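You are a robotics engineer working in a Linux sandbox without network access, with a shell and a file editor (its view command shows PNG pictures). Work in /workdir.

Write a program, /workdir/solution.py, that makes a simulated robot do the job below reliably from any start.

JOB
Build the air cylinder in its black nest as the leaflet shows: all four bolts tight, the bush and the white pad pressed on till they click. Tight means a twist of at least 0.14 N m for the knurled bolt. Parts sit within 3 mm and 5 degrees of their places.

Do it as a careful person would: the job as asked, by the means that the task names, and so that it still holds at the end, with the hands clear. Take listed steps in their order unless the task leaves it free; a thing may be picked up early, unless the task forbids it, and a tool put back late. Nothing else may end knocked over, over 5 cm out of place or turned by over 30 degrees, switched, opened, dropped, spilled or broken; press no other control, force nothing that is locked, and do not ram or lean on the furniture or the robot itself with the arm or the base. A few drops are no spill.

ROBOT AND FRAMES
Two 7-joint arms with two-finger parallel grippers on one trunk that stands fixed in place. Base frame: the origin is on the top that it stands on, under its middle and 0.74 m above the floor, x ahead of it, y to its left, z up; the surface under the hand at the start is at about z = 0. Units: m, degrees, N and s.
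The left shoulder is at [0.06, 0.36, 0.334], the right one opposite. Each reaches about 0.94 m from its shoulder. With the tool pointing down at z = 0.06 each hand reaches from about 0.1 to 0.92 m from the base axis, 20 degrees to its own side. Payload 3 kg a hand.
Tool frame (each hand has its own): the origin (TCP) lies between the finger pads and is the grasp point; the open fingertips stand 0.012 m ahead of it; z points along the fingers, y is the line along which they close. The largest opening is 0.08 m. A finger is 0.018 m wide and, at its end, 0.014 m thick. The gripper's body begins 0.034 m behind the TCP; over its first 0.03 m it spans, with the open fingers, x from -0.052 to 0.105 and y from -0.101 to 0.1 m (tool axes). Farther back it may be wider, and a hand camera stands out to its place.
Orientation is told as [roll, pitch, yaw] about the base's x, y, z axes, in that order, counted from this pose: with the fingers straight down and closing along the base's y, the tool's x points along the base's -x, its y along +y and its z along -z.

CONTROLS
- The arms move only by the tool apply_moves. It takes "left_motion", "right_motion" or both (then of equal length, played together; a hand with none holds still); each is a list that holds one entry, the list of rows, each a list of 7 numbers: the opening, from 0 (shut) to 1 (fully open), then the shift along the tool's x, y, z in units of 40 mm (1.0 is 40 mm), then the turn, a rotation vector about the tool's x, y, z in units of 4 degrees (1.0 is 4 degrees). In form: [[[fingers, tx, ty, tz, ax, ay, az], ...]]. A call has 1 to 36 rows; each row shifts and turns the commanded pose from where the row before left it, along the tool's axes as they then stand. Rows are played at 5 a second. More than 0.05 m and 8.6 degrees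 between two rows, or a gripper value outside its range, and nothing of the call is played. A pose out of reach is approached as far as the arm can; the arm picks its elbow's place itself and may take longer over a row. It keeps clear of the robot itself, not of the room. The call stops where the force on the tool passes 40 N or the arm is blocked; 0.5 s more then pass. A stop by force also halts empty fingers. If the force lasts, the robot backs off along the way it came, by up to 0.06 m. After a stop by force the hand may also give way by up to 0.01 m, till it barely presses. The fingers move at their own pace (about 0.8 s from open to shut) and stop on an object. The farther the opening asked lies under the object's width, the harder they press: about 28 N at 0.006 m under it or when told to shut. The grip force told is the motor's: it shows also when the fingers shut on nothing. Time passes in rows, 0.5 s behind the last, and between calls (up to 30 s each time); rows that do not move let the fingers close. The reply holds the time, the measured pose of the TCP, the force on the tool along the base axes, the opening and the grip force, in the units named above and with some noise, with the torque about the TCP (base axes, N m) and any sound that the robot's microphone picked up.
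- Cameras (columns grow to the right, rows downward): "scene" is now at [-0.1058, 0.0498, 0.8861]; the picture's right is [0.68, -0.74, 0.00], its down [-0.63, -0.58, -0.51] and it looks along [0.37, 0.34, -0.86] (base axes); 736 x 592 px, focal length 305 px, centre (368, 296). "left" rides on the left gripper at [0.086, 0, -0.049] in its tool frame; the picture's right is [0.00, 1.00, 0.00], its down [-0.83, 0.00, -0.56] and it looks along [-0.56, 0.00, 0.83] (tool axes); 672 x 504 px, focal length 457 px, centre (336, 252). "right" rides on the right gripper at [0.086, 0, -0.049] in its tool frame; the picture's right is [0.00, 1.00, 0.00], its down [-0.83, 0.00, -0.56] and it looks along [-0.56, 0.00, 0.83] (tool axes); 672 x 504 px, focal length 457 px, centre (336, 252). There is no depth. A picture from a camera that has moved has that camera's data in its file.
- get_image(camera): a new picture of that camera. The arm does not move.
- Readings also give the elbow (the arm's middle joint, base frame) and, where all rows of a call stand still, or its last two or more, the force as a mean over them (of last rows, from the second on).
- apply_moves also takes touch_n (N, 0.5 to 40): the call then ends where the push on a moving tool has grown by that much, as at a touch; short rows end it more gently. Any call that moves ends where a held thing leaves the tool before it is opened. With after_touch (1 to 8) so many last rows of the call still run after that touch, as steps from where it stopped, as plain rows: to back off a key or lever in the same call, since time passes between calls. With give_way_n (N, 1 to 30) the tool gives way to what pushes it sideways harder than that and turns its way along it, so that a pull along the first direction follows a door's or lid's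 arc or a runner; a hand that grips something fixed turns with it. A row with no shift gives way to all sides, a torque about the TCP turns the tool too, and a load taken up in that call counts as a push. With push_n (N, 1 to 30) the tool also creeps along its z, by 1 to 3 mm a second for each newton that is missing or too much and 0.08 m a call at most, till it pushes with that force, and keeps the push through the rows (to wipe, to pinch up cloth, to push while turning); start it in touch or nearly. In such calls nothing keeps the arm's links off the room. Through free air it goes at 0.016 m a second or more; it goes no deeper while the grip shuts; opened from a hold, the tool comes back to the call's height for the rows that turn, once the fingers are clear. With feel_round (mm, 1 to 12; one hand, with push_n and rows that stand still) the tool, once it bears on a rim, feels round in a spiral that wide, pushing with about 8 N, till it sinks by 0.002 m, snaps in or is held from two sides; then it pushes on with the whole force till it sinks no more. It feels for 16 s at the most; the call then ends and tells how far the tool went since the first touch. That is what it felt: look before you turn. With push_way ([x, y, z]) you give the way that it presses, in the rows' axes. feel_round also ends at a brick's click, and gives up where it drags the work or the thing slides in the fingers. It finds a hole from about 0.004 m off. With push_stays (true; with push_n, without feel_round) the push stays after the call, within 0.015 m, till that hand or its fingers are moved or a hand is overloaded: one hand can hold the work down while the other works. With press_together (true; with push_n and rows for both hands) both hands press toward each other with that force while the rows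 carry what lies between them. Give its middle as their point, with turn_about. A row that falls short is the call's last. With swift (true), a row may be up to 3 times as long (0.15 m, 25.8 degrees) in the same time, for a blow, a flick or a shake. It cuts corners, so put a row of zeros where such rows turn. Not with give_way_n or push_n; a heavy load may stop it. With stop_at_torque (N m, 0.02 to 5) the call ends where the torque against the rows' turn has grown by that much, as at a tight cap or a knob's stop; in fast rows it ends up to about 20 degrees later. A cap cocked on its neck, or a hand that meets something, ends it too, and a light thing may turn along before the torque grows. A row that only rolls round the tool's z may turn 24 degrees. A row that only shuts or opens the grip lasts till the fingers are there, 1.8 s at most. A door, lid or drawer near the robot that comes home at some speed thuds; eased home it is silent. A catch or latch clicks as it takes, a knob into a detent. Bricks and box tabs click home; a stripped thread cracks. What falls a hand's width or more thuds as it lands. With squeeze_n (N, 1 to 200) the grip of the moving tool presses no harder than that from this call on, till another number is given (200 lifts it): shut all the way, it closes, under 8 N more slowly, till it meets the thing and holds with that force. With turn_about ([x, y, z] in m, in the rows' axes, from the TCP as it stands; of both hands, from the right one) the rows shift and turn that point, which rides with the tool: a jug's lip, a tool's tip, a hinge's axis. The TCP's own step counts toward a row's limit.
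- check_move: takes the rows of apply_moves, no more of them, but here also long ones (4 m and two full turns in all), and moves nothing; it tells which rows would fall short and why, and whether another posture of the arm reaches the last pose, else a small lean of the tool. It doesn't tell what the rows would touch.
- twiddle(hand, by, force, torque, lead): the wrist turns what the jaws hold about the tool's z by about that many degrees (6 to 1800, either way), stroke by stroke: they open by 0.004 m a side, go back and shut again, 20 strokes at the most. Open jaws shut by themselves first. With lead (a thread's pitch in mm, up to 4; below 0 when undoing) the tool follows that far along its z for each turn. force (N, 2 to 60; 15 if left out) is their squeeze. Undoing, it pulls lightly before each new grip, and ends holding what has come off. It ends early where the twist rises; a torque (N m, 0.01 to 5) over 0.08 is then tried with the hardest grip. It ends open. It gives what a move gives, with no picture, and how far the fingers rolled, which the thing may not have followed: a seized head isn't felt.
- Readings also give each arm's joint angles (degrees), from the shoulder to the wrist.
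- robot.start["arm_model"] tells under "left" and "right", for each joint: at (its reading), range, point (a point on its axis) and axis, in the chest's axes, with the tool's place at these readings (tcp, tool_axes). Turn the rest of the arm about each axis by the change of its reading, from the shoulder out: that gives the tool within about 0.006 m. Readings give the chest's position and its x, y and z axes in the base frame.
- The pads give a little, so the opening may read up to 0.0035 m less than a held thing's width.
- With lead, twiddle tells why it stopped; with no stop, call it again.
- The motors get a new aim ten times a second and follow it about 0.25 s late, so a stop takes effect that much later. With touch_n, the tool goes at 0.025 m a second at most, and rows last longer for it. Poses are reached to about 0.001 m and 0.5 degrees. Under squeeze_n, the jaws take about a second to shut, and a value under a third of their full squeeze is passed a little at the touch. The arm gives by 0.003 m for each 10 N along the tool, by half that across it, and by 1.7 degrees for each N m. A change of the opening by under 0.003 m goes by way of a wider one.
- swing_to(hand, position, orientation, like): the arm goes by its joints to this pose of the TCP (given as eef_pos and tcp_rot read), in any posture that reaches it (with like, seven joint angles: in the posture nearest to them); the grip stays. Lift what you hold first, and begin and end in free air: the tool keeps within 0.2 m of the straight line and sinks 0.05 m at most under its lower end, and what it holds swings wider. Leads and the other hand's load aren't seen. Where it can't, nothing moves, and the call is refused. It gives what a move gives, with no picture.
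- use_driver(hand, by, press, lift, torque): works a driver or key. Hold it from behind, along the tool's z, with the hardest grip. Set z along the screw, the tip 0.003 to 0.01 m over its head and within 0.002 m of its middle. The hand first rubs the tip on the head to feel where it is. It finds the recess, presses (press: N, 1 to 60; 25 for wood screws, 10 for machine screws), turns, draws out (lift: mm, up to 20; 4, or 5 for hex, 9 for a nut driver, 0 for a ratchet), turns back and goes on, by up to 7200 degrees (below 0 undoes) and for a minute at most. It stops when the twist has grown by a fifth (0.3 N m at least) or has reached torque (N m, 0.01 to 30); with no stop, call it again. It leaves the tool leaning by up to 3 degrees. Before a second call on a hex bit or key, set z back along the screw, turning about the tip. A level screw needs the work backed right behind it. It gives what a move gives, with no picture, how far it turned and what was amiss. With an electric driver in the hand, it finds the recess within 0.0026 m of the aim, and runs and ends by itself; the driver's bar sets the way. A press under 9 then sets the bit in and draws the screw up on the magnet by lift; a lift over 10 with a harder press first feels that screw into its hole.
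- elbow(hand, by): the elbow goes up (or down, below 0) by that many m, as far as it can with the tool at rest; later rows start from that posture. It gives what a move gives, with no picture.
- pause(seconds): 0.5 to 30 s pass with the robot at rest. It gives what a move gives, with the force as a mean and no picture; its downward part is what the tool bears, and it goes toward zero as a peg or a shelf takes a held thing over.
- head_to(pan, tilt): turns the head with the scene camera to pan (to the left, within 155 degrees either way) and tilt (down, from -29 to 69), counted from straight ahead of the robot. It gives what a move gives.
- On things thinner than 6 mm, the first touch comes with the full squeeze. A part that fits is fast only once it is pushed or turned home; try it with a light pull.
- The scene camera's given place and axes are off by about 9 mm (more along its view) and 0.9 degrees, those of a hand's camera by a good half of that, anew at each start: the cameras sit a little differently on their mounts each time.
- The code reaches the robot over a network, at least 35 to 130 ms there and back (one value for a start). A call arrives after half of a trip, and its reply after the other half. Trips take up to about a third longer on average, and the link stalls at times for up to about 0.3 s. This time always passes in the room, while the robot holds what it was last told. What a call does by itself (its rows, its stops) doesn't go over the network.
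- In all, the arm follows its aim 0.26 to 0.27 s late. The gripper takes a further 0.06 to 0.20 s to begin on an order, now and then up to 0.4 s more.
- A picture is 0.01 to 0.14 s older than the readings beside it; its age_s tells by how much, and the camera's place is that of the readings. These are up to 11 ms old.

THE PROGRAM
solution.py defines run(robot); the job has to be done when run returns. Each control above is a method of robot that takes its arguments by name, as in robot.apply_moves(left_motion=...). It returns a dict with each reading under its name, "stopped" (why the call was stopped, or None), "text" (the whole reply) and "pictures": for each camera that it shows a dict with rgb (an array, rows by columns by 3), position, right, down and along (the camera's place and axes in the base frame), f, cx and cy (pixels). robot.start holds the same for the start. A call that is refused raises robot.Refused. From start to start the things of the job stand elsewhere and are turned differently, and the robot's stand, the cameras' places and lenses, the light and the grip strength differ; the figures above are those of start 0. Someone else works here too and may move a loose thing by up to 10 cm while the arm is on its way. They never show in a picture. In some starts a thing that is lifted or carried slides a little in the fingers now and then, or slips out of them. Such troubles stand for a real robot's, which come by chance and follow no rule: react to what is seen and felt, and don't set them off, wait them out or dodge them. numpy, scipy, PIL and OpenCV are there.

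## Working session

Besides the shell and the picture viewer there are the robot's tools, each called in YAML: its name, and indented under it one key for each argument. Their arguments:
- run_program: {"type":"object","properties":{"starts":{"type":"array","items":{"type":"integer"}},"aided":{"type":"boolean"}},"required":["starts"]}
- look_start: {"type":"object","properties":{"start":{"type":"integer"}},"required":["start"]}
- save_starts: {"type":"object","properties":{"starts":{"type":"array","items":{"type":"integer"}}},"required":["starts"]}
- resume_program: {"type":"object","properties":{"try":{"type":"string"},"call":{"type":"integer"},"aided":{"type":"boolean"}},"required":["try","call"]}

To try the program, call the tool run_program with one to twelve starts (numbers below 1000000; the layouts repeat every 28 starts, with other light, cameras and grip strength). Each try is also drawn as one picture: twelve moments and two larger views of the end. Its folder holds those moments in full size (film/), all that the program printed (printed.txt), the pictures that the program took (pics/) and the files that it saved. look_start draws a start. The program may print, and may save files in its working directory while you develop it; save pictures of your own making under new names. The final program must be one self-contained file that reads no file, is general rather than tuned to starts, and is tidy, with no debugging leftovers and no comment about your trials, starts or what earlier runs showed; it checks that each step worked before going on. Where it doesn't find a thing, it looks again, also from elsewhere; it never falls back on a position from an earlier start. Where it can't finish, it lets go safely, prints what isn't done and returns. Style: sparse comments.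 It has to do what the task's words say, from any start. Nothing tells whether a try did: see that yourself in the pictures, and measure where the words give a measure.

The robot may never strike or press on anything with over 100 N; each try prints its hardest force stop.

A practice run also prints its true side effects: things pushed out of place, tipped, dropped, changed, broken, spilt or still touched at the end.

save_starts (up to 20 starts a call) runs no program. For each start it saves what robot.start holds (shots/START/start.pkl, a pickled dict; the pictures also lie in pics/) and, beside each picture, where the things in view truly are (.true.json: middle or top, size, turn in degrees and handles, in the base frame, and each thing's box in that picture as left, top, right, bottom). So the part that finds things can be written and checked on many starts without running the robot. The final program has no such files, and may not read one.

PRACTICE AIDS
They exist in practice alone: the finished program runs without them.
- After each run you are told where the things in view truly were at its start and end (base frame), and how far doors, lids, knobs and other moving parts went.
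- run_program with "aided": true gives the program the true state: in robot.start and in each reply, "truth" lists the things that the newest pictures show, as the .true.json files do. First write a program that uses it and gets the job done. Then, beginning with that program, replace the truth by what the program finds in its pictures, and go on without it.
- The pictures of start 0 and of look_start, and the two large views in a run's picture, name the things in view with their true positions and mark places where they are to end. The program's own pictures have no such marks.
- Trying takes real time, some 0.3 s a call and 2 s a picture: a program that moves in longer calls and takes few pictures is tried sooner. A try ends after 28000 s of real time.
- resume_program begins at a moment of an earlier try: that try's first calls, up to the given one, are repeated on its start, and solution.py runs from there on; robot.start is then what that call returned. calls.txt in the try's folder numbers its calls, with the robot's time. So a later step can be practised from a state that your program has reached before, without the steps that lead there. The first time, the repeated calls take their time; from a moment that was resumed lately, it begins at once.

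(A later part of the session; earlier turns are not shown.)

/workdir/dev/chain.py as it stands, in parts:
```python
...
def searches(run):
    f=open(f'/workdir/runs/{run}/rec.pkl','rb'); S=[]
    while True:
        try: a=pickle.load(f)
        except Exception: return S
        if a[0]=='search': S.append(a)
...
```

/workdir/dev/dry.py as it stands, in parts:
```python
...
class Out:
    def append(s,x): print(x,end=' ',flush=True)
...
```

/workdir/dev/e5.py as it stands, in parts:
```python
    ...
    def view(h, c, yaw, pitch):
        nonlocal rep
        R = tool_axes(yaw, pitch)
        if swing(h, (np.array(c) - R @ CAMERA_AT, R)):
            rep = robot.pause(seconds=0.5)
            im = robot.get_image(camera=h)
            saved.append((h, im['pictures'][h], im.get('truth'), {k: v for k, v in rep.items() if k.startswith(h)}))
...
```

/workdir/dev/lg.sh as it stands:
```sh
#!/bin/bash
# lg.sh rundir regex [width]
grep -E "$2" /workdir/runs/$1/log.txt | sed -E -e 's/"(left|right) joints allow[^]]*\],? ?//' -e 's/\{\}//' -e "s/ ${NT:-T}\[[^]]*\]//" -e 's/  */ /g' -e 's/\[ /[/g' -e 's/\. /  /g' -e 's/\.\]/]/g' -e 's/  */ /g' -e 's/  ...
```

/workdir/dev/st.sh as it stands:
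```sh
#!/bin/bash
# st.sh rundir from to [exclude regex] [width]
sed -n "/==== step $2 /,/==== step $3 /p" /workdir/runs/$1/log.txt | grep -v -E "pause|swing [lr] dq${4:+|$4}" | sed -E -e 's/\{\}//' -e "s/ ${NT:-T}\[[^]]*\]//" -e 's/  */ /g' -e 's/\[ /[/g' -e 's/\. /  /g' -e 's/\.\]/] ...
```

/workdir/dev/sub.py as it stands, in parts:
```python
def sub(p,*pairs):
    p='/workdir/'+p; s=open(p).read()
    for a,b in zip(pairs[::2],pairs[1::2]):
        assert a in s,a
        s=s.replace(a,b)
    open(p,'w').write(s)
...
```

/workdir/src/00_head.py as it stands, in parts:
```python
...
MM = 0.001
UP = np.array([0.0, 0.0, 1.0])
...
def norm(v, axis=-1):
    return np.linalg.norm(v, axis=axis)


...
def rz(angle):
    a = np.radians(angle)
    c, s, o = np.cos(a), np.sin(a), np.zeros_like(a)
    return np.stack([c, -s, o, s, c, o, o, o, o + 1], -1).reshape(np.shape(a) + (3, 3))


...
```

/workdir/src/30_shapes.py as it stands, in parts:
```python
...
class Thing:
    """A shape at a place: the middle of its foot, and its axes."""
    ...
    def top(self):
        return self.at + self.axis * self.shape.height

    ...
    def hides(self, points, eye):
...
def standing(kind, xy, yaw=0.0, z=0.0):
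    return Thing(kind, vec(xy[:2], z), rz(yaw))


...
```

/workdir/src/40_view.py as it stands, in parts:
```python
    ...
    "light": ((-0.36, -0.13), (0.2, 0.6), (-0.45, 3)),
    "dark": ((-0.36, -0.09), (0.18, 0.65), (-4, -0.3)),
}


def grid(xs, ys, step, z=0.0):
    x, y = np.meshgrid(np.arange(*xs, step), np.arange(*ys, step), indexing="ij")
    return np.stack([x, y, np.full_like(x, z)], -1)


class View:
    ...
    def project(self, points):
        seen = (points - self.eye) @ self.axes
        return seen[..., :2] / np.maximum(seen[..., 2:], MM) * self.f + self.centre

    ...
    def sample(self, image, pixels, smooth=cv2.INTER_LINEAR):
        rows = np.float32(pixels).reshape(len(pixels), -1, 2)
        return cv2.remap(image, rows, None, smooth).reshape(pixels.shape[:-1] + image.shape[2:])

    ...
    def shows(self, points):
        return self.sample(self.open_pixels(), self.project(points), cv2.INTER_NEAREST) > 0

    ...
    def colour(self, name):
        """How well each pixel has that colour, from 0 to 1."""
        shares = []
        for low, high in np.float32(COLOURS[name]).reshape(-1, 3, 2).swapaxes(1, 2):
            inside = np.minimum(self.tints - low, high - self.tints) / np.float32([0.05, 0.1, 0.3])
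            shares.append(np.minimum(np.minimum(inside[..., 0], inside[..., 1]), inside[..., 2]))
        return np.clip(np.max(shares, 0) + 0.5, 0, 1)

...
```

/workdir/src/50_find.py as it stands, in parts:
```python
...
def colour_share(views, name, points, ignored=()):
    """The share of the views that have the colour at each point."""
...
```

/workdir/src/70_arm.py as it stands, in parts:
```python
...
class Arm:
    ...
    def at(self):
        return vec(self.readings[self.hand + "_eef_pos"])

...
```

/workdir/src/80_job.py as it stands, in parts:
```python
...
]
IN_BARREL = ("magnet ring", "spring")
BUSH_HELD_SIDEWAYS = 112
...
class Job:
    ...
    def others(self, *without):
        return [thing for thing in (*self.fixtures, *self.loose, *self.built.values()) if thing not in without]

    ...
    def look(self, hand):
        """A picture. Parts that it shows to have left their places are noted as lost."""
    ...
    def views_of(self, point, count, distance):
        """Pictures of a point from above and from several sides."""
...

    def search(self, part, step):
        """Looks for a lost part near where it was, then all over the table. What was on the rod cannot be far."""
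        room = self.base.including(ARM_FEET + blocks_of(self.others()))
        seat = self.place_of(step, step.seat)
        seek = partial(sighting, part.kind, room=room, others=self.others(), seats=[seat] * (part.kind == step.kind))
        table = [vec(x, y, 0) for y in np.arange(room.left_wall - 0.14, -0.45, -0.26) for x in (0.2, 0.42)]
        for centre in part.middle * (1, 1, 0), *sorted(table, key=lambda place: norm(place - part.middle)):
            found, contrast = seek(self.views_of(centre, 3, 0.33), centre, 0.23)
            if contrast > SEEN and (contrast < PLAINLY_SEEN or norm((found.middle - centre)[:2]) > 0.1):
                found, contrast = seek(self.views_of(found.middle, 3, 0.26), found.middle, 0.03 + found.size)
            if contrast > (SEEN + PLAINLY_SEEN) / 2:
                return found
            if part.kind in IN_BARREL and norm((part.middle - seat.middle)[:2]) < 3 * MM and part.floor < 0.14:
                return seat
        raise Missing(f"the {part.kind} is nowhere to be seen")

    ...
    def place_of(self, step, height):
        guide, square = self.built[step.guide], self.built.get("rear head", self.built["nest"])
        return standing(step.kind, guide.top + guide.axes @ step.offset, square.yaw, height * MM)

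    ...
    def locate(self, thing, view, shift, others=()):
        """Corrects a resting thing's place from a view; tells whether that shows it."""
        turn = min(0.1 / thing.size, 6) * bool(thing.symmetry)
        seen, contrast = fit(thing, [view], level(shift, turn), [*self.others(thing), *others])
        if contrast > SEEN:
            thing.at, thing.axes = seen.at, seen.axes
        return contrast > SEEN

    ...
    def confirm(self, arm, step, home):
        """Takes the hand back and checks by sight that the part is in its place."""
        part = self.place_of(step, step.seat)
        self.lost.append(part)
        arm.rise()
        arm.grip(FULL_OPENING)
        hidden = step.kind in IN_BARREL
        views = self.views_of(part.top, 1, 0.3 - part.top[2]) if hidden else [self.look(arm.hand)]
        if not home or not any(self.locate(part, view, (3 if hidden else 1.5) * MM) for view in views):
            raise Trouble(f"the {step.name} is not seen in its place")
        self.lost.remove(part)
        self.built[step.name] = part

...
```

View /tmp/a.png

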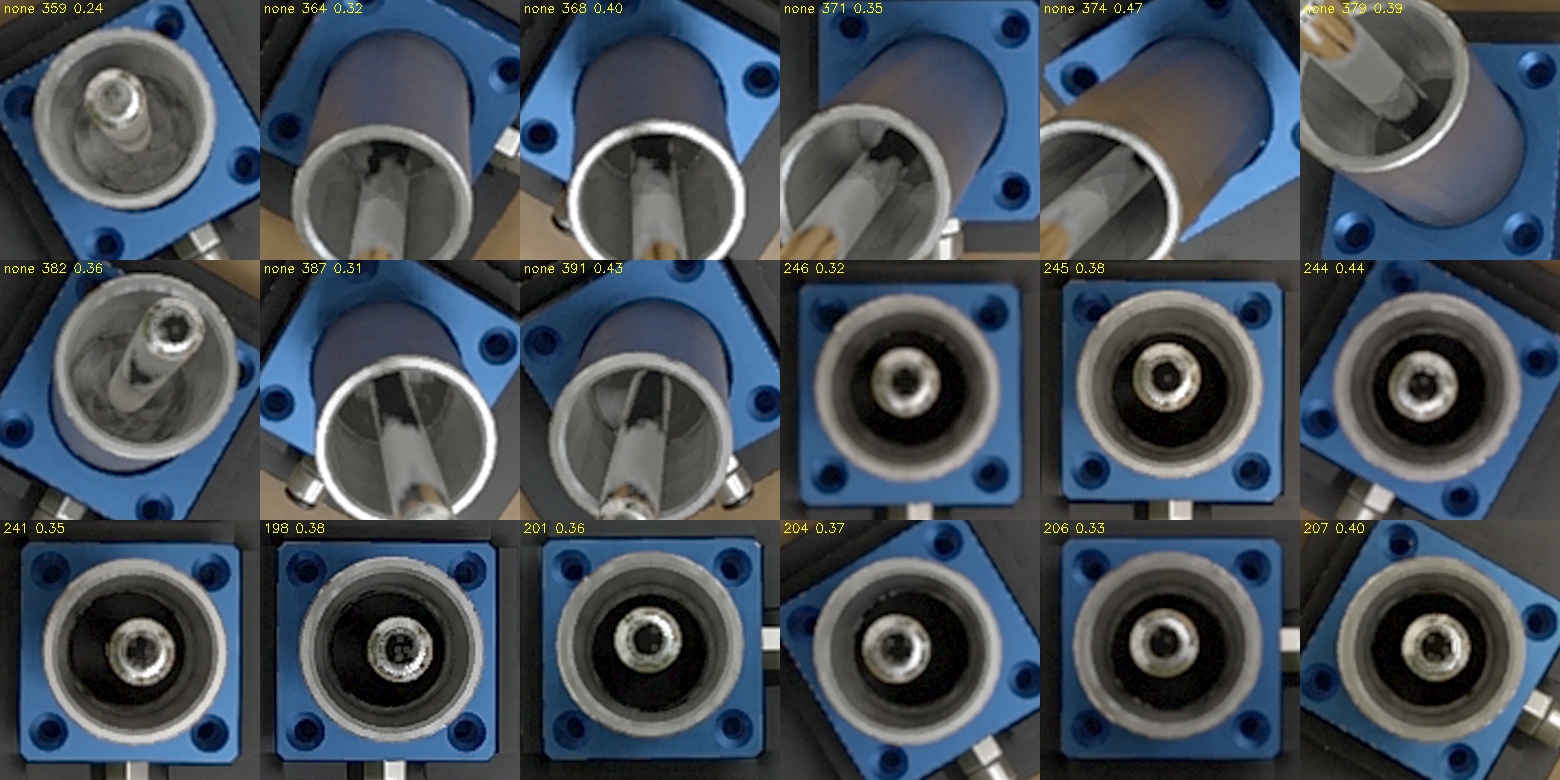

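```bash
cd /workdir && cat > /tmp/t3.py <<'E'
import sys,os; sys.argv=['x']
exec(open('/workdir/dev/sr.py').read())
def ring(part,view,others):
    pts=part.top-MM*UP+9.5*MM*rz(np.arange(0,360,10))[:,0]; shown=view.shows(pts)
    for o in others: shown[shown]=~o.hides(pts[shown],view.eye)
    px=view.project(pts[shown]); 
    return f"{shown.mean():.1f} {np.percentile(view.sample(view.tints,px)[:,2],(25,50,75))} g{view.sample(view.colour('green'),px).mean():.2f}" if shown.any() else '-'
V,F,L=rec('029_start249'); a=searches('029_start249')[1]; seat=Thing(*a[4]); others=[Thing(*o) for o in a[3]]
for i in a[2]: print('none',i,ring(seat,V[i],others))
for run in sorted(glob.glob('/workdir/runs/02[789]_*')):
    V,F,L=rec(os.path.basename(run)); o=[]
    for kind,z in (('magnet ring',.046),('spring',.055),('piston',.032)):
        f=[f for f in F if f['thing'].kind==kind and abs(f['thing'].at[2]-z)<1e-4 and f['caller']=='locate']
        if f and kind=='piston': 
            for g in f[:3]:
                s=ring(standing('magnet ring',g['res'].at,0,.046),V[g['ids'][0]],g['others']+[g['res']])
                if s[:3]>'0.3': o.append('NONE '+s)
        elif f: f=f[-1]; o.append(kind[:3]+' '+ring(f['thing'],V[f['ids'][0]],f['others']))
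    print(run[-3:],*o,sep=' | ')
E
OMP_NUM_THREADS=1 python /tmp/t3.py
```

```text
none 359 0.8 [-0.72 -0.67 -0.59] g0.00
none 364 0.2 [-0.98 -0.89 -0.76] g0.00
none 368 0.2 [-1.37 -1.36 -1.08] g0.00
none 371 0.2 [-1.27 -1.   -0.6 ] g0.00
none 374 -
none 379 0.3 [-1.24 -1.19 -0.84] g0.00
none 382 0.8 [-0.92 -0.83 -0.68] g0.00
none 387 0.4 [-1.35 -1.29 -1.01] g0.00
none 391 0.5 [-1.21 -1.08 -0.43] g0.00
171 | mag 1.0 [-2.34 -2.26 -1.5 ] g0.00 | spr 1.0 [-0.5  -0.24 -0.12] g0.98 | NONE 0.8 [-0.86 -0.8  -0.68] g0.00 | NONE 0.7 [-1.2  -0.96 -0.78] g0.00 | NONE 0.6 [-1.23 -1.16 -0.73] g0.00
175 | mag 1.0 [-2.29 -2.22 -2.03] g0.00 | spr 1.0 [-0.37 -0.31 -0.26] g1.00 | NONE 0.5 [-1.21 -1.13 -0.91] g0.00 | NONE 0.7 [-1.24 -1.   -0.83] g0.00 | NONE 0.6 [-1.28 -1.11 -0.89] g0.00
176 | mag 1.0 [-2.17 -2.04 -1.91] g0.00 | spr 1.0 [-0.61 -0.48 -0.26] g0.99
177 | mag 0.9 [-2.11 -2.04 -1.75] g0.00 | spr 1.0 [-0.49 -0.14  0.02] g0.98
178
179 | mag 0.8 [-2.3  -2.25 -2.  ] g0.00 | spr 1.0 [-0.28 -0.23 -0.16] g0.96 | NONE 0.8 [-0.9  -0.86 -0.68] g0.00
180 | mag 1.0 [-2.41 -2.33 -0.48] g0.00 | spr 1.0 [-0.65 -0.6  -0.51] g1.00
181 | mag 0.7 [-2.32 -2.28 -2.12] g0.00 | spr 1.0 [-0.49 -0.33  0.13] g0.92
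182
184 | mag 0.8 [-2.47 -2.31 -1.9 ] g0.00 | spr 1.0 [-0.35 -0.25 -0.15] g1.00 | NONE 0.5 [-0.88 -0.67 -0.55] g0.00 | NONE 0.5 [-0.98 -0.74 -0.52] g0.00
187 | mag 0.7 [-2.13 -2.04 -1.89] g0.00
192 | mag 1.0 [-2.3  -2.23 -2.08] g0.00 | spr 1.0 [-1.12 -0.82 -0.45] g0.67 | NONE 0.8 [-1.2  -1.04 -0.95] g0.00 | NONE 0.4 [-0.69 -0.51 -0.41] g0.00 | NONE 0.4 [-0.57 -0.56 -0.46] g0.00
198 | mag 0.8 [-2.35 -2.22 -2.09] g0.00 | spr 1.0 [-0.23 -0.19 -0.12] g1.00 | NONE 0.6 [-1.29 -1.18 -0.93] g0.00 | NONE 0.5 [-1.34 -1.2  -0.93] g0.00 | NONE 0.4 [-1.34 -1.27 -1.01] g0.00
201 | mag 0.8 [-2.35 -2.29 -2.12] g0.00 | spr 1.0 [-0.29 -0.21 -0.13] g1.00
204 | mag 0.7 [-2.36 -2.34 -2.17] g0.00 | spr 1.0 [-0.84 -0.66 -0.39] g0.97 | NONE 0.7 [-0.89 -0.84 -0.73] g0.00 | NONE 0.6 [-1.06 -0.89 -0.79] g0.00
206 | mag 0.8 [-2.23 -2.14 -1.51] g0.00 | spr 1.0 [-0.48 -0.25 -0.1 ] g0.87
207 | mag 1.0 [-2.46 -2.37 -0.64] g0.00 | spr 1.0 [-0.75 -0.62 -0.47] g0.87 | NONE 0.8 [-1.03 -0.98 -0.81] g0.00
208 | mag 0.9 [-2.14 -2.11 -1.56] g0.00 | spr 1.0 [-1.02 -0.7  -0.52] g0.70
209 | mag 0.8 [-2.3  -2.25 -1.98] g0.00 | spr 1.0 [-0.63 -0.38 -0.21] g0.90 | NONE 0.8 [-1.18 -1.   -0.74] g0.00 | NONE 0.8 [-1.28 -1.12 -0.8 ] g0.00
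210 | mag 1.0 [-2.32 -2.27 -1.37] g0.00 | spr 1.0 [-0.3  -0.22 -0.11] g1.00
212
215 | mag 0.8 [-2.35 -2.3  -2.17] g0.00 | spr 1.0 [-0.4  -0.16  0.1 ] g0.92
219 | mag 1.0 [-2.22 -2.18 -1.49] g0.00 | spr 1.0 [-0.41 -0.23  0.  ] g0.77
222 | mag 1.0 [-2.34 -2.25 -1.08] g0.00 | spr 1.0 [-0.51 -0.42 -0.24] g0.94
224 | mag 0.9 [-2.35 -2.3  -2.02] g0.00 | NONE 0.5 [-1.3  -1.17 -0.95] g0.00
225 | mag 0.9 [-2.32 -2.13 -0.72] g0.00 | spr 1.0 [-2.09 -1.1  -0.58] g0.45 | NONE 0.8 [-1.03 -0.91 -0.72] g0.00 | NONE 0.8 [-1.23 -1.03 -0.84] g0.00
226 | mag 0.7 [-2.43 -2.4  -2.2 ] g0.00 | spr 1.0 [-0.89 -0.73 -0.34] g0.82 | NONE 0.6 [-1.26 -1.21 -0.87] g0.00 | NONE 0.5 [-1.33 -1.16 -0.92] g0.00 | NONE 0.4 [-1.33 -1.2  -0.92] g0.00
228 | mag 1.0 [-2.32 -2.2  -2.04] g0.00 | NONE 0.8 [-1.06 -0.89 -0.52] g0.00 | NONE 0.8 [-1.12 -0.98 -0.8 ] g0.00 | NONE 0.8 [-1.17 -0.99 -0.79] g0.00
230 | mag 0.8 [-2.15 -2.13 -2.05] g0.00 | spr 1.0 [-0.61 -0.49 -0.18] g0.96 | NONE 0.8 [-1.1  -0.79 -0.57] g0.00
239 | mag 1.0 [-2.37 -2.31  0.01] g0.00 | spr 1.0 [-2.25 -1.85 -0.17] g0.18 | NONE 0.8 [-1.1  -1.01 -0.9 ] g0.00
241 | mag 0.8 [-2.25 -2.   -1.82] g0.00 | spr 1.0 [-2.36 -2.04 -1.03] g0.35
242 | mag 0.8 [-2.06 -2.04 -1.28] g0.00
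244 | mag 1.0 [-2.32 -2.25 -0.5 ] g0.00 | spr 1.0 [-1.36 -0.85 -0.45] g0.77 | NONE 0.4 [-1.2  -1.11 -0.99] g0.00
245 | mag 0.8 [-2.52 -2.46 -2.13] g0.00 | spr 1.0 [-0.49 -0.38 -0.21] g0.82 | NONE 0.5 [-1.27 -1.16 -0.99] g0.00 | NONE 0.4 [-1.28 -1.11 -1.02] g0.00
246 | mag 1.0 [-2.43 -2.31 -1.05] g0.00 | spr 1.0 [-0.44 -0.39 -0.32] g0.90 | NONE 0.5 [-1.36 -1.2  -1.05] g0.00 | NONE 0.8 [-1.15 -1.02 -0.78] g0.00 | NONE 0.6 [-1.1  -1.02 -0.97] g0.00
249 | spr 1.0 [-0.41 -0.25 -0.13] g0.99
```

```bash
cd /workdir && cat > /tmp/ed.py <<'E'
exec(open('/workdir/dev/sub.py').read())
sub('src/40_view.py','''(-4, -0.3)),
''','''(-4, -0.3)),
    "black": ((-3, 3), (-3, 3), (-9, -1.7)),
''')
sub('src/80_job.py','IN_BARREL = ("magnet ring", "spring")','IN_BARREL = {"magnet ring": "black", "spring": "green"}',
'''    def search(self, part, step):
''','''    def is_in_barrel(self, part):
        """Whether a part shows in its place there, seen from straight above."""
        mouth = self.built["barrel"].top
        views = self.views_of(mouth, 1, 0.2)
        share = colour_share(views, IN_BARREL[part.kind], mouth + MM * grid((-11, 11), (-11, 11), 0.5)).mean()
        return share > 0.15 and self.locate(part, views[0], 3 * MM)

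    def search(self, part, step):
''','''        seat = self.place_of(step, step.seat)
        seek = partial(sighting, part.kind, room=room, others=self.others(), seats=[seat] * (part.kind == step.kind))
''','''        seat, is_due, sinks = self.place_of(step, step.seat), part.kind == step.kind, part.kind in IN_BARREL
        if is_due and sinks and self.is_in_barrel(seat):
            return seat
        seek = partial(sighting, part.kind, room=room, others=self.others(), seats=[seat] * (is_due and not sinks))
''','if part.kind in IN_BARREL and norm((part.middle','if sinks and norm((part.middle',
'''        hidden = step.kind in IN_BARREL
        views = self.views_of(part.top, 1, 0.3 - part.top[2]) if hidden else [self.look(arm.hand)]
        if not home or not any(self.locate(part, view, (3 if hidden else 1.5) * MM) for view in views):
''','''        seen = self.is_in_barrel(part) if part.kind in IN_BARREL else self.locate(part, self.look(arm.hand), 1.5 * MM)
        if not (home and seen):
''')
E
python /tmp/ed.py
python - <<'E'
s=open('/tmp/t3.py').read()
i=s.index('def ring'); j=s.index("V,F,L=rec('029")
s=s[:i]+'''def ring(part,view,others):
    m=[o for o in others if o.kind=='barrel'][0].top
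    return '0.9 %.2f'%colour_share([view],IN_BARREL[part.kind],m+MM*grid((-11,11),(-11,11),.5)).mean()
'''+s[j:]
open('/tmp/t3.py','w').write(s)
E
OMP_NUM_THREADS=1 python /tmp/t3.py | sed 's/0\.9 //g'; dev/lg.sh 029_start249 'SEARCHED' 300 | head -1;  OMP_NUM_THREADS=1 python dev/sr.py 029_start249:0:5 029_start228:2:3
```

```text
none 359 0.00
none 364 0.02
none 368 0.05
none 371 0.05
none 374 0.07
none 379 0.04
none 382 0.00
none 387 0.08
none 391 0.06
171 | mag 0.53 | spr 0.33 | NONE 0.00 | NONE 0.01 | NONE 0.00
175 | mag 0.53 | spr 0.42 | NONE 0.06 | NONE 0.01 | NONE 0.01
176 | mag 0.55 | spr 0.36 | NONE 0.00 | NONE 0.00 | NONE 0.00
177 | mag 0.54 | spr 0.37 | NONE 0.00 | NONE 0.00 | NONE 0.00
178
179 | mag 0.46 | spr 0.34 | NONE 0.00 | NONE 0.00 | NONE 0.00
180 | mag 0.55 | spr 0.31 | NONE 0.02 | NONE 0.00 | NONE 0.00
181 | mag 0.47 | spr 0.34 | NONE 0.00 | NONE 0.00 | NONE 0.00
182 | NONE 0.00
184 | mag 0.55 | spr 0.34 | NONE 0.01 | NONE 0.01 | NONE 0.09
187 | mag 0.52 | NONE 0.00 | NONE 0.00 | NONE 0.00
192 | mag 0.56 | spr 0.36 | NONE 0.01 | NONE 0.02 | NONE 0.07
198 | mag 0.55 | spr 0.37 | NONE 0.06 | NONE 0.04 | NONE 0.02
201 | mag 0.53 | spr 0.34 | NONE 0.01 | NONE 0.00 | NONE 0.00
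204 | mag 0.53 | spr 0.40 | NONE 0.00 | NONE 0.00 | NONE 0.02
206 | mag 0.51 | spr 0.31 | NONE 0.02 | NONE 0.00 | NONE 0.00
207 | mag 0.55 | spr 0.37 | NONE 0.01 | NONE 0.00 | NONE 0.00
208 | mag 0.52 | spr 0.26 | NONE 0.00 | NONE 0.00 | NONE 0.00
209 | mag 0.57 | spr 0.32 | NONE 0.00 | NONE 0.01 | NONE 0.01
210 | mag 0.52 | spr 0.41 | NONE 0.01 | NONE 0.00 | NONE 0.00
212
215 | mag 0.45 | spr 0.37 | NONE 0.00 | NONE 0.00 | NONE 0.00
219 | mag 0.52 | spr 0.35 | NONE 0.00 | NONE 0.00 | NONE 0.00
222 | mag 0.56 | spr 0.35 | NONE 0.00 | NONE 0.00 | NONE 0.00
224 | mag 0.58 | NONE 0.07 | NONE 0.00 | NONE 0.00
225 | mag 0.51 | spr 0.23 | NONE 0.02 | NONE 0.00 | NONE 0.00
226 | mag 0.52 | spr 0.28 | NONE 0.05 | NONE 0.03 | NONE 0.02
228 | mag 0.53 | NONE 0.01 | NONE 0.00 | NONE 0.00
230 | mag 0.56 | spr 0.31 | NONE 0.03 | NONE 0.00 | NONE 0.00
239 | mag 0.52 | spr 0.23 | NONE 0.03 | NONE 0.00 | NONE 0.00
241 | mag 0.48 | spr 0.31 | NONE 0.01 | NONE 0.00 | NONE 0.00
242 | mag 0.46 | NONE 0.00 | NONE 0.00 | NONE 0.00
244 | mag 0.48 | spr 0.37 | NONE 0.04 | NONE 0.01 | NONE 0.00
245 | mag 0.54 | spr 0.31 | NONE 0.04 | NONE 0.02 | NONE 0.01
246 | mag 0.56 | spr 0.38 | NONE 0.05 | NONE 0.00 | NONE 0.03
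249 | spr 0.32 | NONE 0.03 | NONE 0.01 | NONE 0.03
>> SEARCHED rear head [340.2 293.3 17.6] yaw 19.6 tilt 0 middle [340.2 293.3 29.6] from [340.1 293.4 75.2] TRUE [333 291 30] z[0.018, 0.042] yaw -70.0 tilt 0 [91, 96, 100, 104, 109, 113, 117, 121, 127, 134, 138, 154, 158, 162, 166]
029_start249 0 rear head [91, 96, 100] far [336. 291.   4.] (array([339., 287.,  40.]), 87, -90) 0.21 (array([333., 291.,  30.]), 0, -70.0) 20
029_start249 0 rear head [104, 109, 113] far [420. 197.   9.] (array([338., 291.,  43.]), 125, -110) 0.21 (array([333., 291.,  30.]), 0, -70.0) 21
029_start249 0 rear head [117, 121, 127] far [205. 195.   4.] (array([323., 276.,  41.]), 117, -128) 0.19 (array([333., 291.,  30.]), 0, -70.0) 12
029_start249 0 rear head [134, 138, 154] far [417. 453.  -5.] (array([354., 285.,  44.]), 61, -133) 0.31 (array([333., 291.,  30.]), 0, -70.0) 10
029_start249 0 rear head [158, 162, 166] near [350. 298.  44.] (array([340., 293.,  30.]), 0, 20) 0.51 (array([333., 291.,  30.]), 0, -70.0) 18
029_start228 2 front head [555, 560, 564] far [348. 360. -12.] (array([484., 333.,  29.]), 90, -58) 0.19 (array([491., 317.,  30.]), 53, 35.0) 8
029_start228 2 front head [567, 571, 575] far [424. 294.  -8.] (array([553., 187.,  29.]), 90, 101) 0.29 (array([491., 317.,  30.]), 53, 35.0) 16
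029_start228 2 front head [578, 582, 586] near [515. 209.  23.] (array([330., 365., 101.]), 0, 0) 0.0 (array([491., 317.,  30.]), 53, 35.0) 9
```

View /tmp/a.png

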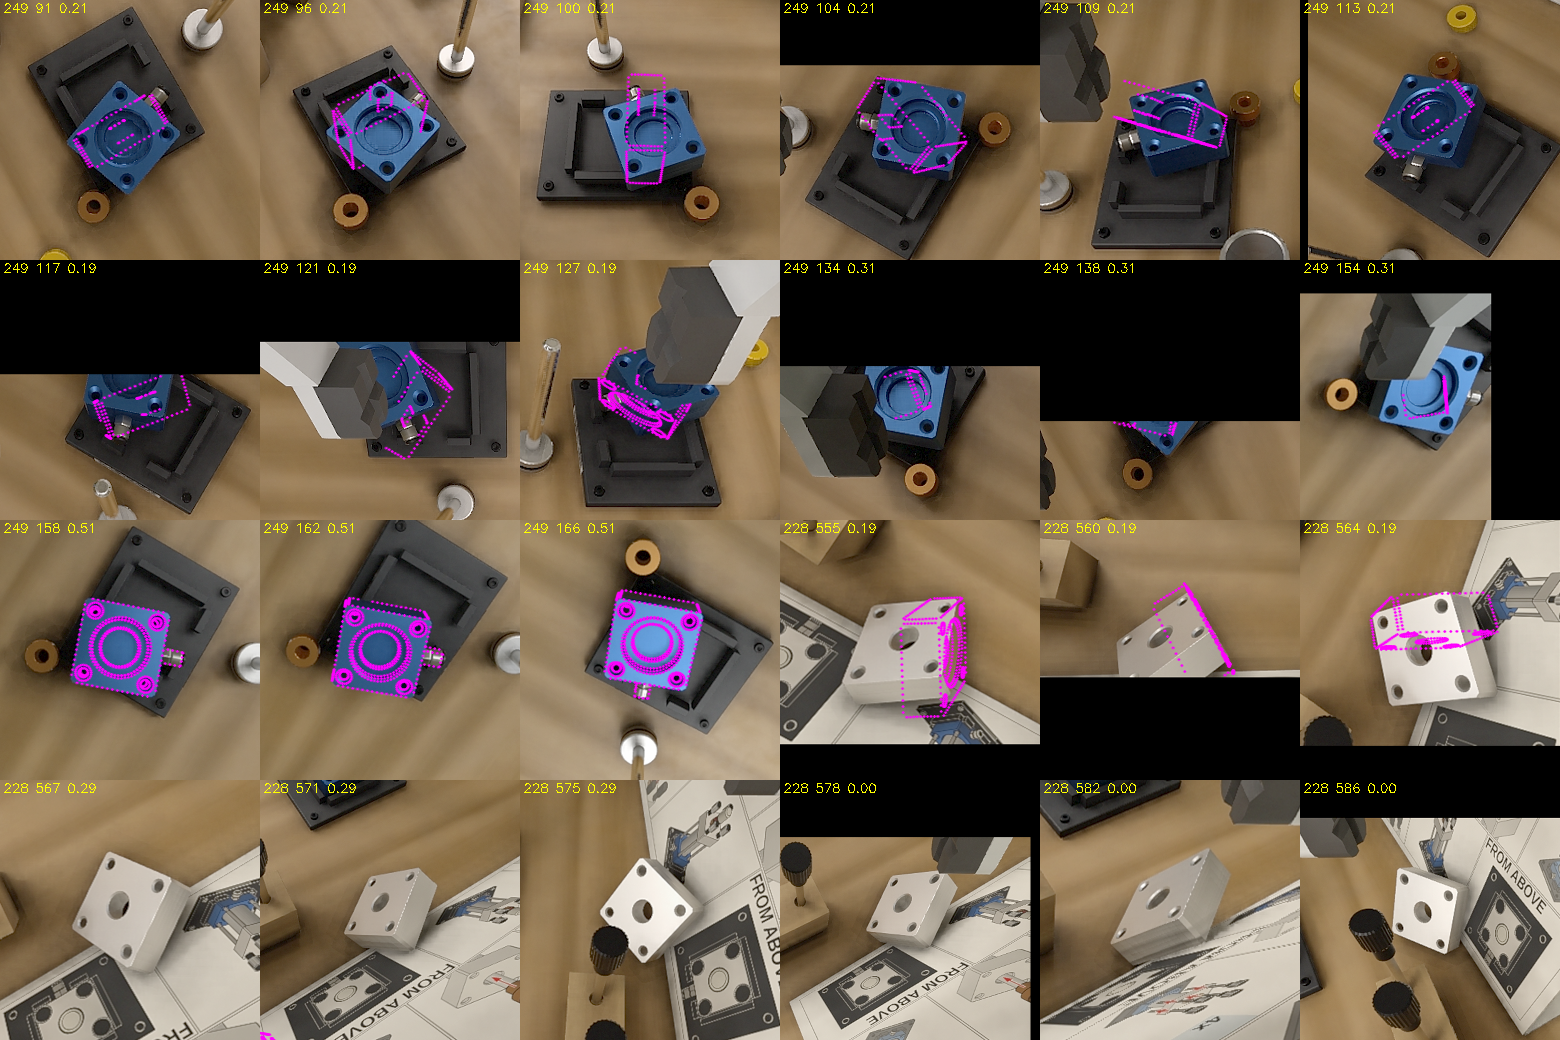

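```bash
cd /workdir && dev/lg.sh 029_start230 'SEARCHED|TROUBLE|TEST|==== step (8|9|1.)|>> (take|put|set_down|draw|rake) .*bolt|passed|FAILED|heard' 230 | sed -n '/step 8/,$p'
```

```text
==== step 8 bolt after call 581 real 1246 cpu 154
>> take stance bolt right rise 70 [255.5 165.8 126.7] [0 -6 -135] q[69 15 0 119 3 51 -158] cost 0.5 held [5.7 0 59.4]
>> put bolt 1 stance bolt right rise 155 [351.3 386.7 144.7] [0 -6 67.4] q[69 53 -1 44 1 77 1] cost 0.7 held [5.7 0 59.4]
==== step 9 bolt after call 624 real 1343 cpu 161
>> take stance bolt right rise 70 [282.7 201 126] [0 0 22.5] q[68 19 1 115 -0 47 46] cost 0.2 held [0 0 59]
>> put bolt 2 stance bolt right rise 157 [308.2 344 144] [0 0 -165.1] q[59 41 18 64 -12 76 -119] cost 0.5 held [0 0 59]
==== step 10 bolt after call 666 real 1423 cpu 164
>> take stance bolt right rise 70 [312.1 237.4 126] [0 0 75] q[67 26 -0 104 0 51 -8] cost 0.1 held [0 0 59]
TEST DROP work bolt [368.3 332.9 190.7] yaw 19.8 lean [0 0.1]
 685 991s apply r o80 d[0 0 0] -> [369.8 333.9 309.4] [-0.6 -0.1 19.9] F[0 -0.2 -0.3] w79.3 {heard: thud}
>> SEARCHED bolt [437.4 320.5 2.9] yaw 76.3 lean [13.5 55.6] tilt 87 middle [451.8 379.7 6.3] from [368.3 333.1 251.7] TRUE [452 380 6] z[-0.01, 0.023] yaw 170.0 tilt 87 [689, 693, 697]
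>> take stance bolt right rise 70 [228.5 128.3 126] [0 0 82.5] q[66 6 5 133 -1 41 -11] cost 0.2 held [0 0 59]
>> put bolt 3 stance bolt right rise 157 [351.2 343.3 144] [0 0 89.9] q[69 45 -2 57 1 79 -23] cost 0.2 held [0 0 59]
==== step 11 bolt after call 734 real 1571 cpu 186
>> draw stance bolt left rise 70 [464.8 420.8 31.6] [-8 0 0] q[-32 6 23 153 14 23 -23] cost 5.7 held [13 -37.2 30.8]
 758 1119s apply l push_n: 4.0 o0 d[50 85.8 -12.1] -> [445 457.5 32.4] [-7.5 -0.3 -0.1] F[0.2 -0.1 0] w0.3 stopped in row 13 (left hand): the force on the tool passed its limit at 40 N (the readings are from after the 
>> SEARCHED bolt [424.7 351.3 2.9] yaw 76.7 lean [13.2 55.7] tilt 87 middle [438.8 410.5 6.3] from [402.3 466.2 6.3] TRUE [439 411 6] z[-0.008, 0.021] yaw 166.0 tilt 87 [764, 768, 773]
>> take stance bolt left rise 70 [412.4 433.5 14.3] [0 6.2 -103.3] q[72 18 -69 161 45 15 -143] cost 8.6 held [-17 31 6.2]
>> set_down stance bolt left rise 70 [476.2 65.3 14.3] [0 6.2 180] q[39 19 -4 138 -8 18 -137] cost 0.4 held [-17 0 6.2]
>> SEARCHED bolt [398.4 65.2 2.9] yaw -0.5 lean [57.2 -0.5] tilt 87 middle [459.3 64.7 6.3] from [460 65.3 6.3] TRUE [459 65 6] z[-0.01, 0.023] yaw -93.0 tilt 87 [819, 823, 827]
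>> take stance bolt left rise 70 [515.3 64.2 15.9] [0 -17.8 179.5] q[17 29 14 116 2 51 -152] cost 0.7 held [-50.4 0 26.4]
>> put bolt 4 stance bolt left rise 157 [309.1 393.8 141.5] [-0 69 82.4] q[-43 -19 2 154 39 104 28] cost 1.2 held [-50.4 0 26.4]
!! TROUBLE in put the bolt has slid in the fingers
>> put bolt 4 stance bolt left rise 157 [309 394.8 141.8] [-1.6 74 81.1] q[-51 -15 8 153 41 108 25] cost 1.8 held [-52.6 0.2 22.9]
!! TROUBLE in put the bolt has slid in the fingers
>> set_down stance bolt left rise 70 [513.3 64.1 18.8] [-0.2 8.6 179.1] q[41 22 -8 134 -7 18 -140] cost 0.5 held [-56.9 0.2 4]
>> SEARCHED bolt [399.6 66.3 2.9] yaw -1.3 lean [57.2 -1.3] tilt 87 middle [460.5 64.9 6.3] from [457.6 64.8 6.3] TRUE [460 65 6] z[-0.01, 0.022] yaw -94.0 tilt 87 [894, 898, 902]
>> take stance bolt left rise 70 [516.5 63.6 15.9] [0 -17.8 178.7] q[16 30 15 116 1 51 -152] cost 0.8 held [-50.4 0 26.4]
>> put bolt 4 stance bolt left rise 157 [309.1 393.8 141.5] [-0 69 82.4] q[-43 -19 2 154 39 104 28] cost 1.2 held [-50.4 0 26.4]
!! TROUBLE in put the bolt has slid in the fingers
>> put bolt 4 stance bolt left rise 157 [309.2 394 142.2] [-0.6 55.9 82.5] q[-36 -28 -2 157 36 96 34] cost 0.8 held [-43.6 0.5 37.6]
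!! TROUBLE in put the bolt has slid in the fingers
>> put bolt 4 stance bolt left rise 157 [310.9 395.7 142.3] [-1.1 42.6 75.3] q[-95 -59 54 152 49 120 4] cost 1.6 held [-32.5 1.2 48]
!! TROUBLE in confirm the bolt 4 is not seen in its place
!! TROUBLE in put the bolt 4 is not seen in its place
>> SEARCHED bolt [329.5 551.4 14.6] yaw -79.3 lean [10.6 -56.3] tilt 92 middle [340.7 491.5 12.2] from [308.6 387.1 85] TRUE [341 492 12] z[-0.002, 0.026] yaw 11.0 tilt 93 [964, 970, 974, 979, 985, 989]
>> take stance bolt left rise 70 [343.9 474.8 18.5] [0 0.3 -79.3] q[85 42 -86 165 78 42 -152] cost 4.7 held [17 0 6.4]
>> set_down stance bolt left rise 70 [476.3 65.3 14.2] [0 -5.2 0] q[36 19 -1 138 -8 19 43] cost 0.4 held [17 0 6.4]
>> SEARCHED bolt [399.7 65.8 2.9] yaw 1.3 lean [57.2 1.3] tilt 87 middle [460.6 67.2 6.3] from [460 65.3 6.3] TRUE [461 67 6] z[-0.01, 0.022] yaw 89.0 tilt 87 [1049, 1052, 1056]
>> take stance bolt left rise 70 [516.7 68.5 15.9] [0 -17.8 -178.7] q[18 29 12 117 4 51 -152] cost 0.6 held [-50.4 0 26.4]
>> put bolt 4 stance bolt left rise 157 [309.5 393.6 141.5] [-0 69 82.4] q[-43 -18 2 154 39 104 28] cost 1.2 held [-50.4 0 26.4]
!! TROUBLE in put the bolt has slid in the fingers
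>> put bolt 4 stance bolt left rise 157 [309.5 393.6 140.2] [0.5 64.4 82.7] q[-36 -22 -4 155 37 100 31] cost 0.7 held [-46.9 -0.3 29.8]
==== step 12 wiper ring after call 1111 real 2295 cpu 354
==== step 13 pad after call 1146 real 2347 cpu 357
 1190 1742s apply r touch_n: 6.0 o0 d[-2 -0 21.2] -> [330.4 365.9 154.3] [0.1 5.4 89.8] F[0.8 -0.1 1.4] w20.9 TOUCH {heard: snap}
TEST POP 2
```

```bash
cd /workdir && dev/st.sh 029_start230 11 12 'err|get_' 200 > /tmp/l.txt; sed -n '2,14p' /tmp/l.txt; echo ...; grep -n ">> \(take\|put\)" /tmp/l.txt | cut -c1-20 | tr '\n' ' '; sed -n '/1049, 1052/,$p' /tmp/l.txt | sed -E 's/ TRUE/ T/; s/ yaw [-0-9.]+//g; s/ z\[[^]]*\]//'
```

```text
>> draw stance bolt left rise 70 [464.8 420.8 31.6] [-8 0 0] q[-32 6 23 153 14 23 -23] cost 5.7 held [13 -37.2 30.8]
fit locate [750] bolt [437.8 320.4 2.9] yaw 76.3 lean [13.5 55.6] moved [0.4 -0.1 0] c 0.43 TRUE [452 380 6] z[-0.01, 0.023] yaw 170.0 tilt 87
 751 apply l o0 d[-0.4 -0.1 0] -> [464.7 420.4 101.9] [-7.8 -0.1 -0.2] F[0.3 0 -0.1] w0.3 
 752 apply l touch_n: 4.0 o0 d[0 6.1 43.6] -> [465.4 419.3 57] [-7.8 0 -0.2] F[0.7 0.2 -1] w0.3 
fit locate [754] bolt [437.9 320.4 2.9] yaw 76.3 lean [13.5 55.6] moved [0.1 0 0] c 0.42 TRUE [452 380 6] z[-0.01, 0.023] yaw 170.0 tilt 87
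 755 apply l o0 d[-0.1 0 0] -> [465.3 419.4 57] [-7.8 -0.1 -0.1] F[-0.3 0.4 0.6] w0.3 
 756 apply l touch_n: 4.0 o0 d[0 3.6 25.7] -> [465.6 419.8 32.3] [-7.8 0 -0.2] F[0.1 -0.3 1.2] w0.3 
 757 apply l push_n: 4.0 o0 -> [465.7 420.3 32] [-7.7 -0.1 -0.1] F[0.2 0.3 3.4] w0.3 
 758 apply l push_n: 4.0 o0 d[50 85.8 -12.1] -> [445 457.5 32.4] [-7.5 -0.3 -0.1] F[0.2 -0.1 0] w0.3 stopped in row 13 (left hand): the force on the tool passed its limit at 40 N (the readings are fro
 759 apply l o0 d[0 -9.6 -68.5] -> [445.2 456.2 101.4] [-7.5 -0.3 -0.1] F[-0.2 -1 0.5] w0.3 
>> recover bolt [387.9 407 2.9] yaw 76.3 lean [13.5 55.6] bolt 4
>> search bolt [387.9 407 2.9] yaw 76.3 lean [13.5 55.6] bolt 4
 760 apply l o80 -> [445.3 456.2 101.2] [-7.6 -0.3 -0.1] F[0.9 -0.8 0.1] w80.0 
...
16:>> take stance bo 49:>> take stance bo 65:>> put bolt 4 sta 75:>> put bolt 4 sta 102:>> take stance b 118:>> put bolt 4 st 128:>> put bolt 4 st 138:>> put bolt 4 st 173:>> take stance b 206:>> take stance b 222:>> put bolt 4 st 243:>> put bolt 4 st >> SEARCHED bolt [399.7 65.8 2.9] lean [57.2 1.3] tilt 87 middle [460.6 67.2 6.3] from [460 65.3 6.3] T [461 67 6] tilt 87 [1049, 1052, 1056]
>> take stance bolt left rise 70 [516.7 68.5 15.9] [0 -17.8 -178.7] q[18 29 12 117 4 51 -152] cost 0.6 held [-50.4 0 26.4]
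fit locate [1062] bolt [399.2 65.7 2.9] lean [57.2 1.3] moved [-0.6 -0.1 0] c 0.50 T [461 67 6] tilt 87
 1063 apply l o30 d[-0.5 0 0.2] -> [516.3 68.5 86] [-0.2 -17.7 -178.6] F[0.1 0.5 0.1] w29.3 
 1064 apply l touch_n: 4.0 o30 d[13.5 0 41.9] -> [515.7 68.2 43.4] [-0.2 -17.7 -178.6] F[0 0.5 0] w29.3 
fit locate [1066] bolt [398.3 65.9 2.9] lean [57.2 1.3] moved [-0.8 0.2 0] c 0.47 T [461 67 6] tilt 87
 1067 apply l o30 d[-0.8 -0.2 0.3] -> [515.5 68.3 43] [-0.2 -17.7 -178.6] F[-0.9 0.6 -0.5] w29.3 
 1068 apply l touch_n: 4.0 o30 d[7.9 0 24.8] -> [514.5 68.4 15.6] [-0.2 -17.7 -178.6] F[0.7 -0.4 -0.6] w29.3 
 1069 apply l o0 -> [514.5 68.3 15.4] [-0.1 -17.7 -178.6] F[-0.5 0.3 -0.5] w17.0 
 1070 apply l o0 d[-21.4 0 -66.6] -> [515.1 69.9 84.6] [-0.1 -17.6 -178.6] F[0.1 0.6 -1] w17.0 
fit match [1072] bolt [399.1 67 71.3] lean [57.2 1.3] moved [0.5 0 -0.7] c 0.41 T [461 69 75] tilt 87
fit match [1072] bolt [399.6 67 73.1] lean [57.2 1.3] moved [0.9 0 1.2] c 0.44 T [461 69 75] tilt 87
fit match [1072] bolt [396.1 67.2 83.2] lean [57.2 1.2] moved [-2.6 0.2 11.3] c 0.36 T [461 69 75] tilt 87
fit match [1072] bolt [396.8 66.3 73.7] lean [57.2 1.6] moved [-1.9 -0.8 5.7] c 0.34 T [461 69 75] tilt 87
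fit match [1072] bolt [398.9 68 63] lean [57.2 1] moved [0.3 1 -1] c 0.07 T [461 69 75] tilt 87
fit match [1072] bolt [398.3 67.5 62.7] lean [57.3 1.1] moved [-0.4 0.5 2.8] c 0.07 T [461 69 75] tilt 87
fit match [1072] bolt [399.8 67 64.3] lean [56.9 1.3] moved [-0.7 -0.1 1.6] c 0.38 T [461 69 75] tilt 87
>> put bolt 4 stance bolt left rise 157 [309.5 393.6 141.5] [0 69 82.4] q[-43 -18 2 154 39 104 28] cost 1.2 held [-50.4 0 26.4]
fit match [1089] bolt [308.4 386.7 182.8] lean [-0.1 0.6] moved [-0.1 -1 0.2] c 0.53 T [309 388 244] tilt 0
fit match [1089] bolt [308.5 387.6 182.9] lean [-0.1 0.1] moved [0 -0.1 0.4] c 0.51 T [309 388 244] tilt 0
fit match [1089] bolt [308.3 386.2 182.8] lean [0 0.8] moved [-0.2 -1.6 0.3] c 0.53 T [309 388 244] tilt 0
fit match [1089] bolt [307.5 378.5 181.6] lean [0.3 4.3] moved [-1 -9.2 3.1] c 0.48 T [309 388 244] tilt 0
fit match [1089] bolt [308 383 177] lean [0.1 1.5] moved [-0.5 -4.7 2.5] c 0.39 T [309 388 244] tilt 0
fit match [1089] bolt [308.9 379.7 172.3] lean [-0.3 2.4] moved [0.4 -8 1.8] c 0.30 T [309 388 244] tilt 0
fit match [1089] bolt [308.1 379.1 182.9] lean [0.1 4.1] moved [0.4 -2.6 -0.3] c 0.48 T [309 388 244] tilt 0
fit locate [1089] front head [330.2 365.7 90] moved [0 0 0] c 0.00 T [330 366 101] tilt 0
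 1090 apply l o0 d[0.1 0 0.4] -> [309.3 393.7 297.8] [0.5 68.5 82.8] F[1.3 0 -0.7] w17.0 
 1091 apply l touch_n: 4.5 o0 d[-57.9 0 23.2] -> [310.1 393.9 236.7] [0.5 68.5 82.8] F[0.6 0.6 -0.1] w17.0 
fit match [1093] bolt [308.8 388.1 120.5] lean [0.2 0] moved [0 0.2 0.1] c 0.48 T [309 389 182] tilt 1
fit match [1093] bolt [307.8 382.5 120] lean [0.6 2.6] moved [-1 -5.3 -0.4] c 0.46 T [309 389 182] tilt 1
fit match [1093] bolt [308.7 387.1 120.4] lean [0.2 0.5] moved [-0.1 -0.8 0] c 0.49 T [309 389 182] tilt 1
fit match [1093] bolt [308 378.8 119.2] lean [0.6 4.3] moved [-0.8 -9.1 2.8] c 0.44 T [309 389 182] tilt 1
fit match [1093] bolt [308.7 383.4 114.8] lean [0.2 1.5] moved [-0.1 -4.4 2.3] c 0.34 T [309 389 182] tilt 1
fit match [1093] bolt [309.1 381.1 110.7] lean [0 1.9] moved [0.3 -6.8 2.3] c 0.28 T [309 389 182] tilt 1
fit match [1093] bolt [308.2 379.7 121.1] lean [0.5 3.9] moved [0.2 -2.9 0.2] c 0.48 T [309 389 182] tilt 1
fit locate [1093] front head [330.2 365.7 90] moved [0 0 0] c 0.00 T [330 366 101] tilt 0
!! TROUBLE in put the bolt has slid in the fingers
 1094 apply l touch_n: 10.0 o0 d[57.9 0 -23.2] -> [309.7 393 298.4] [0.5 68.5 82.8] F[0.3 -0.4 -0.9] w17.0 
>> put bolt 4 stance bolt left rise 157 [309.5 393.6 140.2] [0.5 64.4 82.7] q[-36 -22 -4 155 37 100 31] cost 0.7 held [-46.9 -0.3 29.8]
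fit match [1097] bolt [308.7 386.7 180.8] lean [-0.1 0.3] moved [0.1 -0.9 -0.4] c 0.48 T [309 392 243] tilt 5
fit match [1097] bolt [308.4 389.5 180.5] lean [0 -1.1] moved [-0.2 2 -0.8] c 0.48 T [309 392 243] tilt 5
fit match [1097] bolt [308.7 392.1 180.8] lean [-0.1 -2.3] moved [0.1 4.6 -0.4] c 0.51 T [309 392 243] tilt 5
fit match [1097] bolt [307.8 384.9 179.5] lean [0.3 1.1] moved [-0.8 -2.7 2.2] c 0.48 T [309 392 243] tilt 5
fit match [1097] bolt [308.3 384.4 175.4] lean [0.1 1.3] moved [-0.3 -3.2 2.2] c 0.36 T [309 392 243] tilt 5
fit match [1097] bolt [309.7 389.4 170.5] lean [-0.6 -2] moved [1.1 1.9 1.3] c 0.27 T [309 392 243] tilt 5
fit match [1097] bolt [309.4 388 180.4] lean [-0.4 -0.3] moved [0.1 -2.8 -0.2] c 0.48 T [309 392 243] tilt 5
fit locate [1097] front head [330.2 365.7 90] moved [0 0 0] c 0.00 T [330 366 101] tilt 0
 1098 apply l o0 -> [309.3 393.8 297.1] [1.5 64.6 83.7] F[0.3 -0.1 0] w17.0 
 1099 apply l touch_n: 4.5 o0 d[-54.4 -0.6 25.8] -> [308.5 393.3 237.6] [1.4 64.6 83.6] F[0.1 0 -0.1] w17.0 
fit match [1101] bolt [307.6 386.4 120.3] lean [0 0.3] moved [0 -1 -0.3] c 0.50 T [308 392 183] tilt 4
fit match [1101] bolt [307.3 385.8 119.9] lean [0.2 0.6] moved [-0.3 -1.6 -0.7] c 0.49 T [308 392 183] tilt 4
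fit match [1101] bolt [307.2 385.3 119.9] lean [0.2 0.8] moved [-0.4 -2 -0.7] c 0.49 T [308 392 183] tilt 4
fit match [1101] bolt [306.9 384.5 119.2] lean [0.4 1.2] moved [-0.7 -2.8 2.6] c 0.46 T [308 392 183] tilt 4
fit match [1101] bolt [306.9 383.8 115.1] lean [0.3 1.5] moved [-0.7 -3.5 2.5] c 0.34 T [308 392 183] tilt 4
fit match [1101] bolt [308.9 389 110] lean [-0.6 -1.9] moved [1.2 1.7 1.4] c 0.30 T [308 392 183] tilt 4
fit match [1101] bolt [307.8 386.9 120.1] lean [-0.1 0.1] moved [-0.3 -3.1 -0.1] c 0.50 T [308 392 183] tilt 4
fit locate [1101] front head [330.3 365.8 90] moved [0.1 0.2 0] c 0.73 T [330 366 101] tilt 0
 1102 apply l o0 d[-0.1 -0.1 -0.3] -> [309.2 393.7 237.3] [1.4 64.6 83.6] F[-0.8 -0.6 -1.4] w17.0 
 1103 apply l touch_n: 4.5 o0 d[-3.1 0 1.5] -> [309.3 394.1 233.7] [1.4 64.6 83.7] F[0.2 0.5 0.1] w17.0 
>> find_hole 
 1104 apply l touch_n: 2.5 o0 d[-9 -0.1 4.3] -> [309.4 394.2 223.7] [1.4 64.6 83.6] F[0.4 1.1 -0.6] w17.0 
 1105 apply l touch_n: 6.0 o0 d[-78.7 -1 37.7] -> [308.5 395.7 136.1] [1.5 64.4 83.7] F[-0.4 1.7 -0.1] w17.0 TOUCH 
 1106 apply l push_n: 10.0 o0 -> [308.9 396.8 135.1] [1.5 64.3 83.7] F[-0.9 6.4 7.6] w17.0 
 1107 apply l o25 -> [308.9 398.3 135.2] [1.5 64.4 83.7] F[0.2 0.2 0.8] w25.0 
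>> confirm bolt 4 
 1108 apply l o25 d[146.2 1.9 -70] -> [308.6 395.4 295.3] [1.6 64.3 83.8] F[0.8 -0.6 0.1] w25.0 
 1109 apply l o80 -> [308.3 395.8 295.3] [1.6 64.4 83.7] F[-0.2 -0.3 0.9] w79.6 
fit locate [1111] bolt [309.5 386.4 24] moved [0.6 -0.9 0] c 0.27 T [308 396 79] tilt 0
==== step 12 wiper ring after call 1111 real 2295 cpu 354
```

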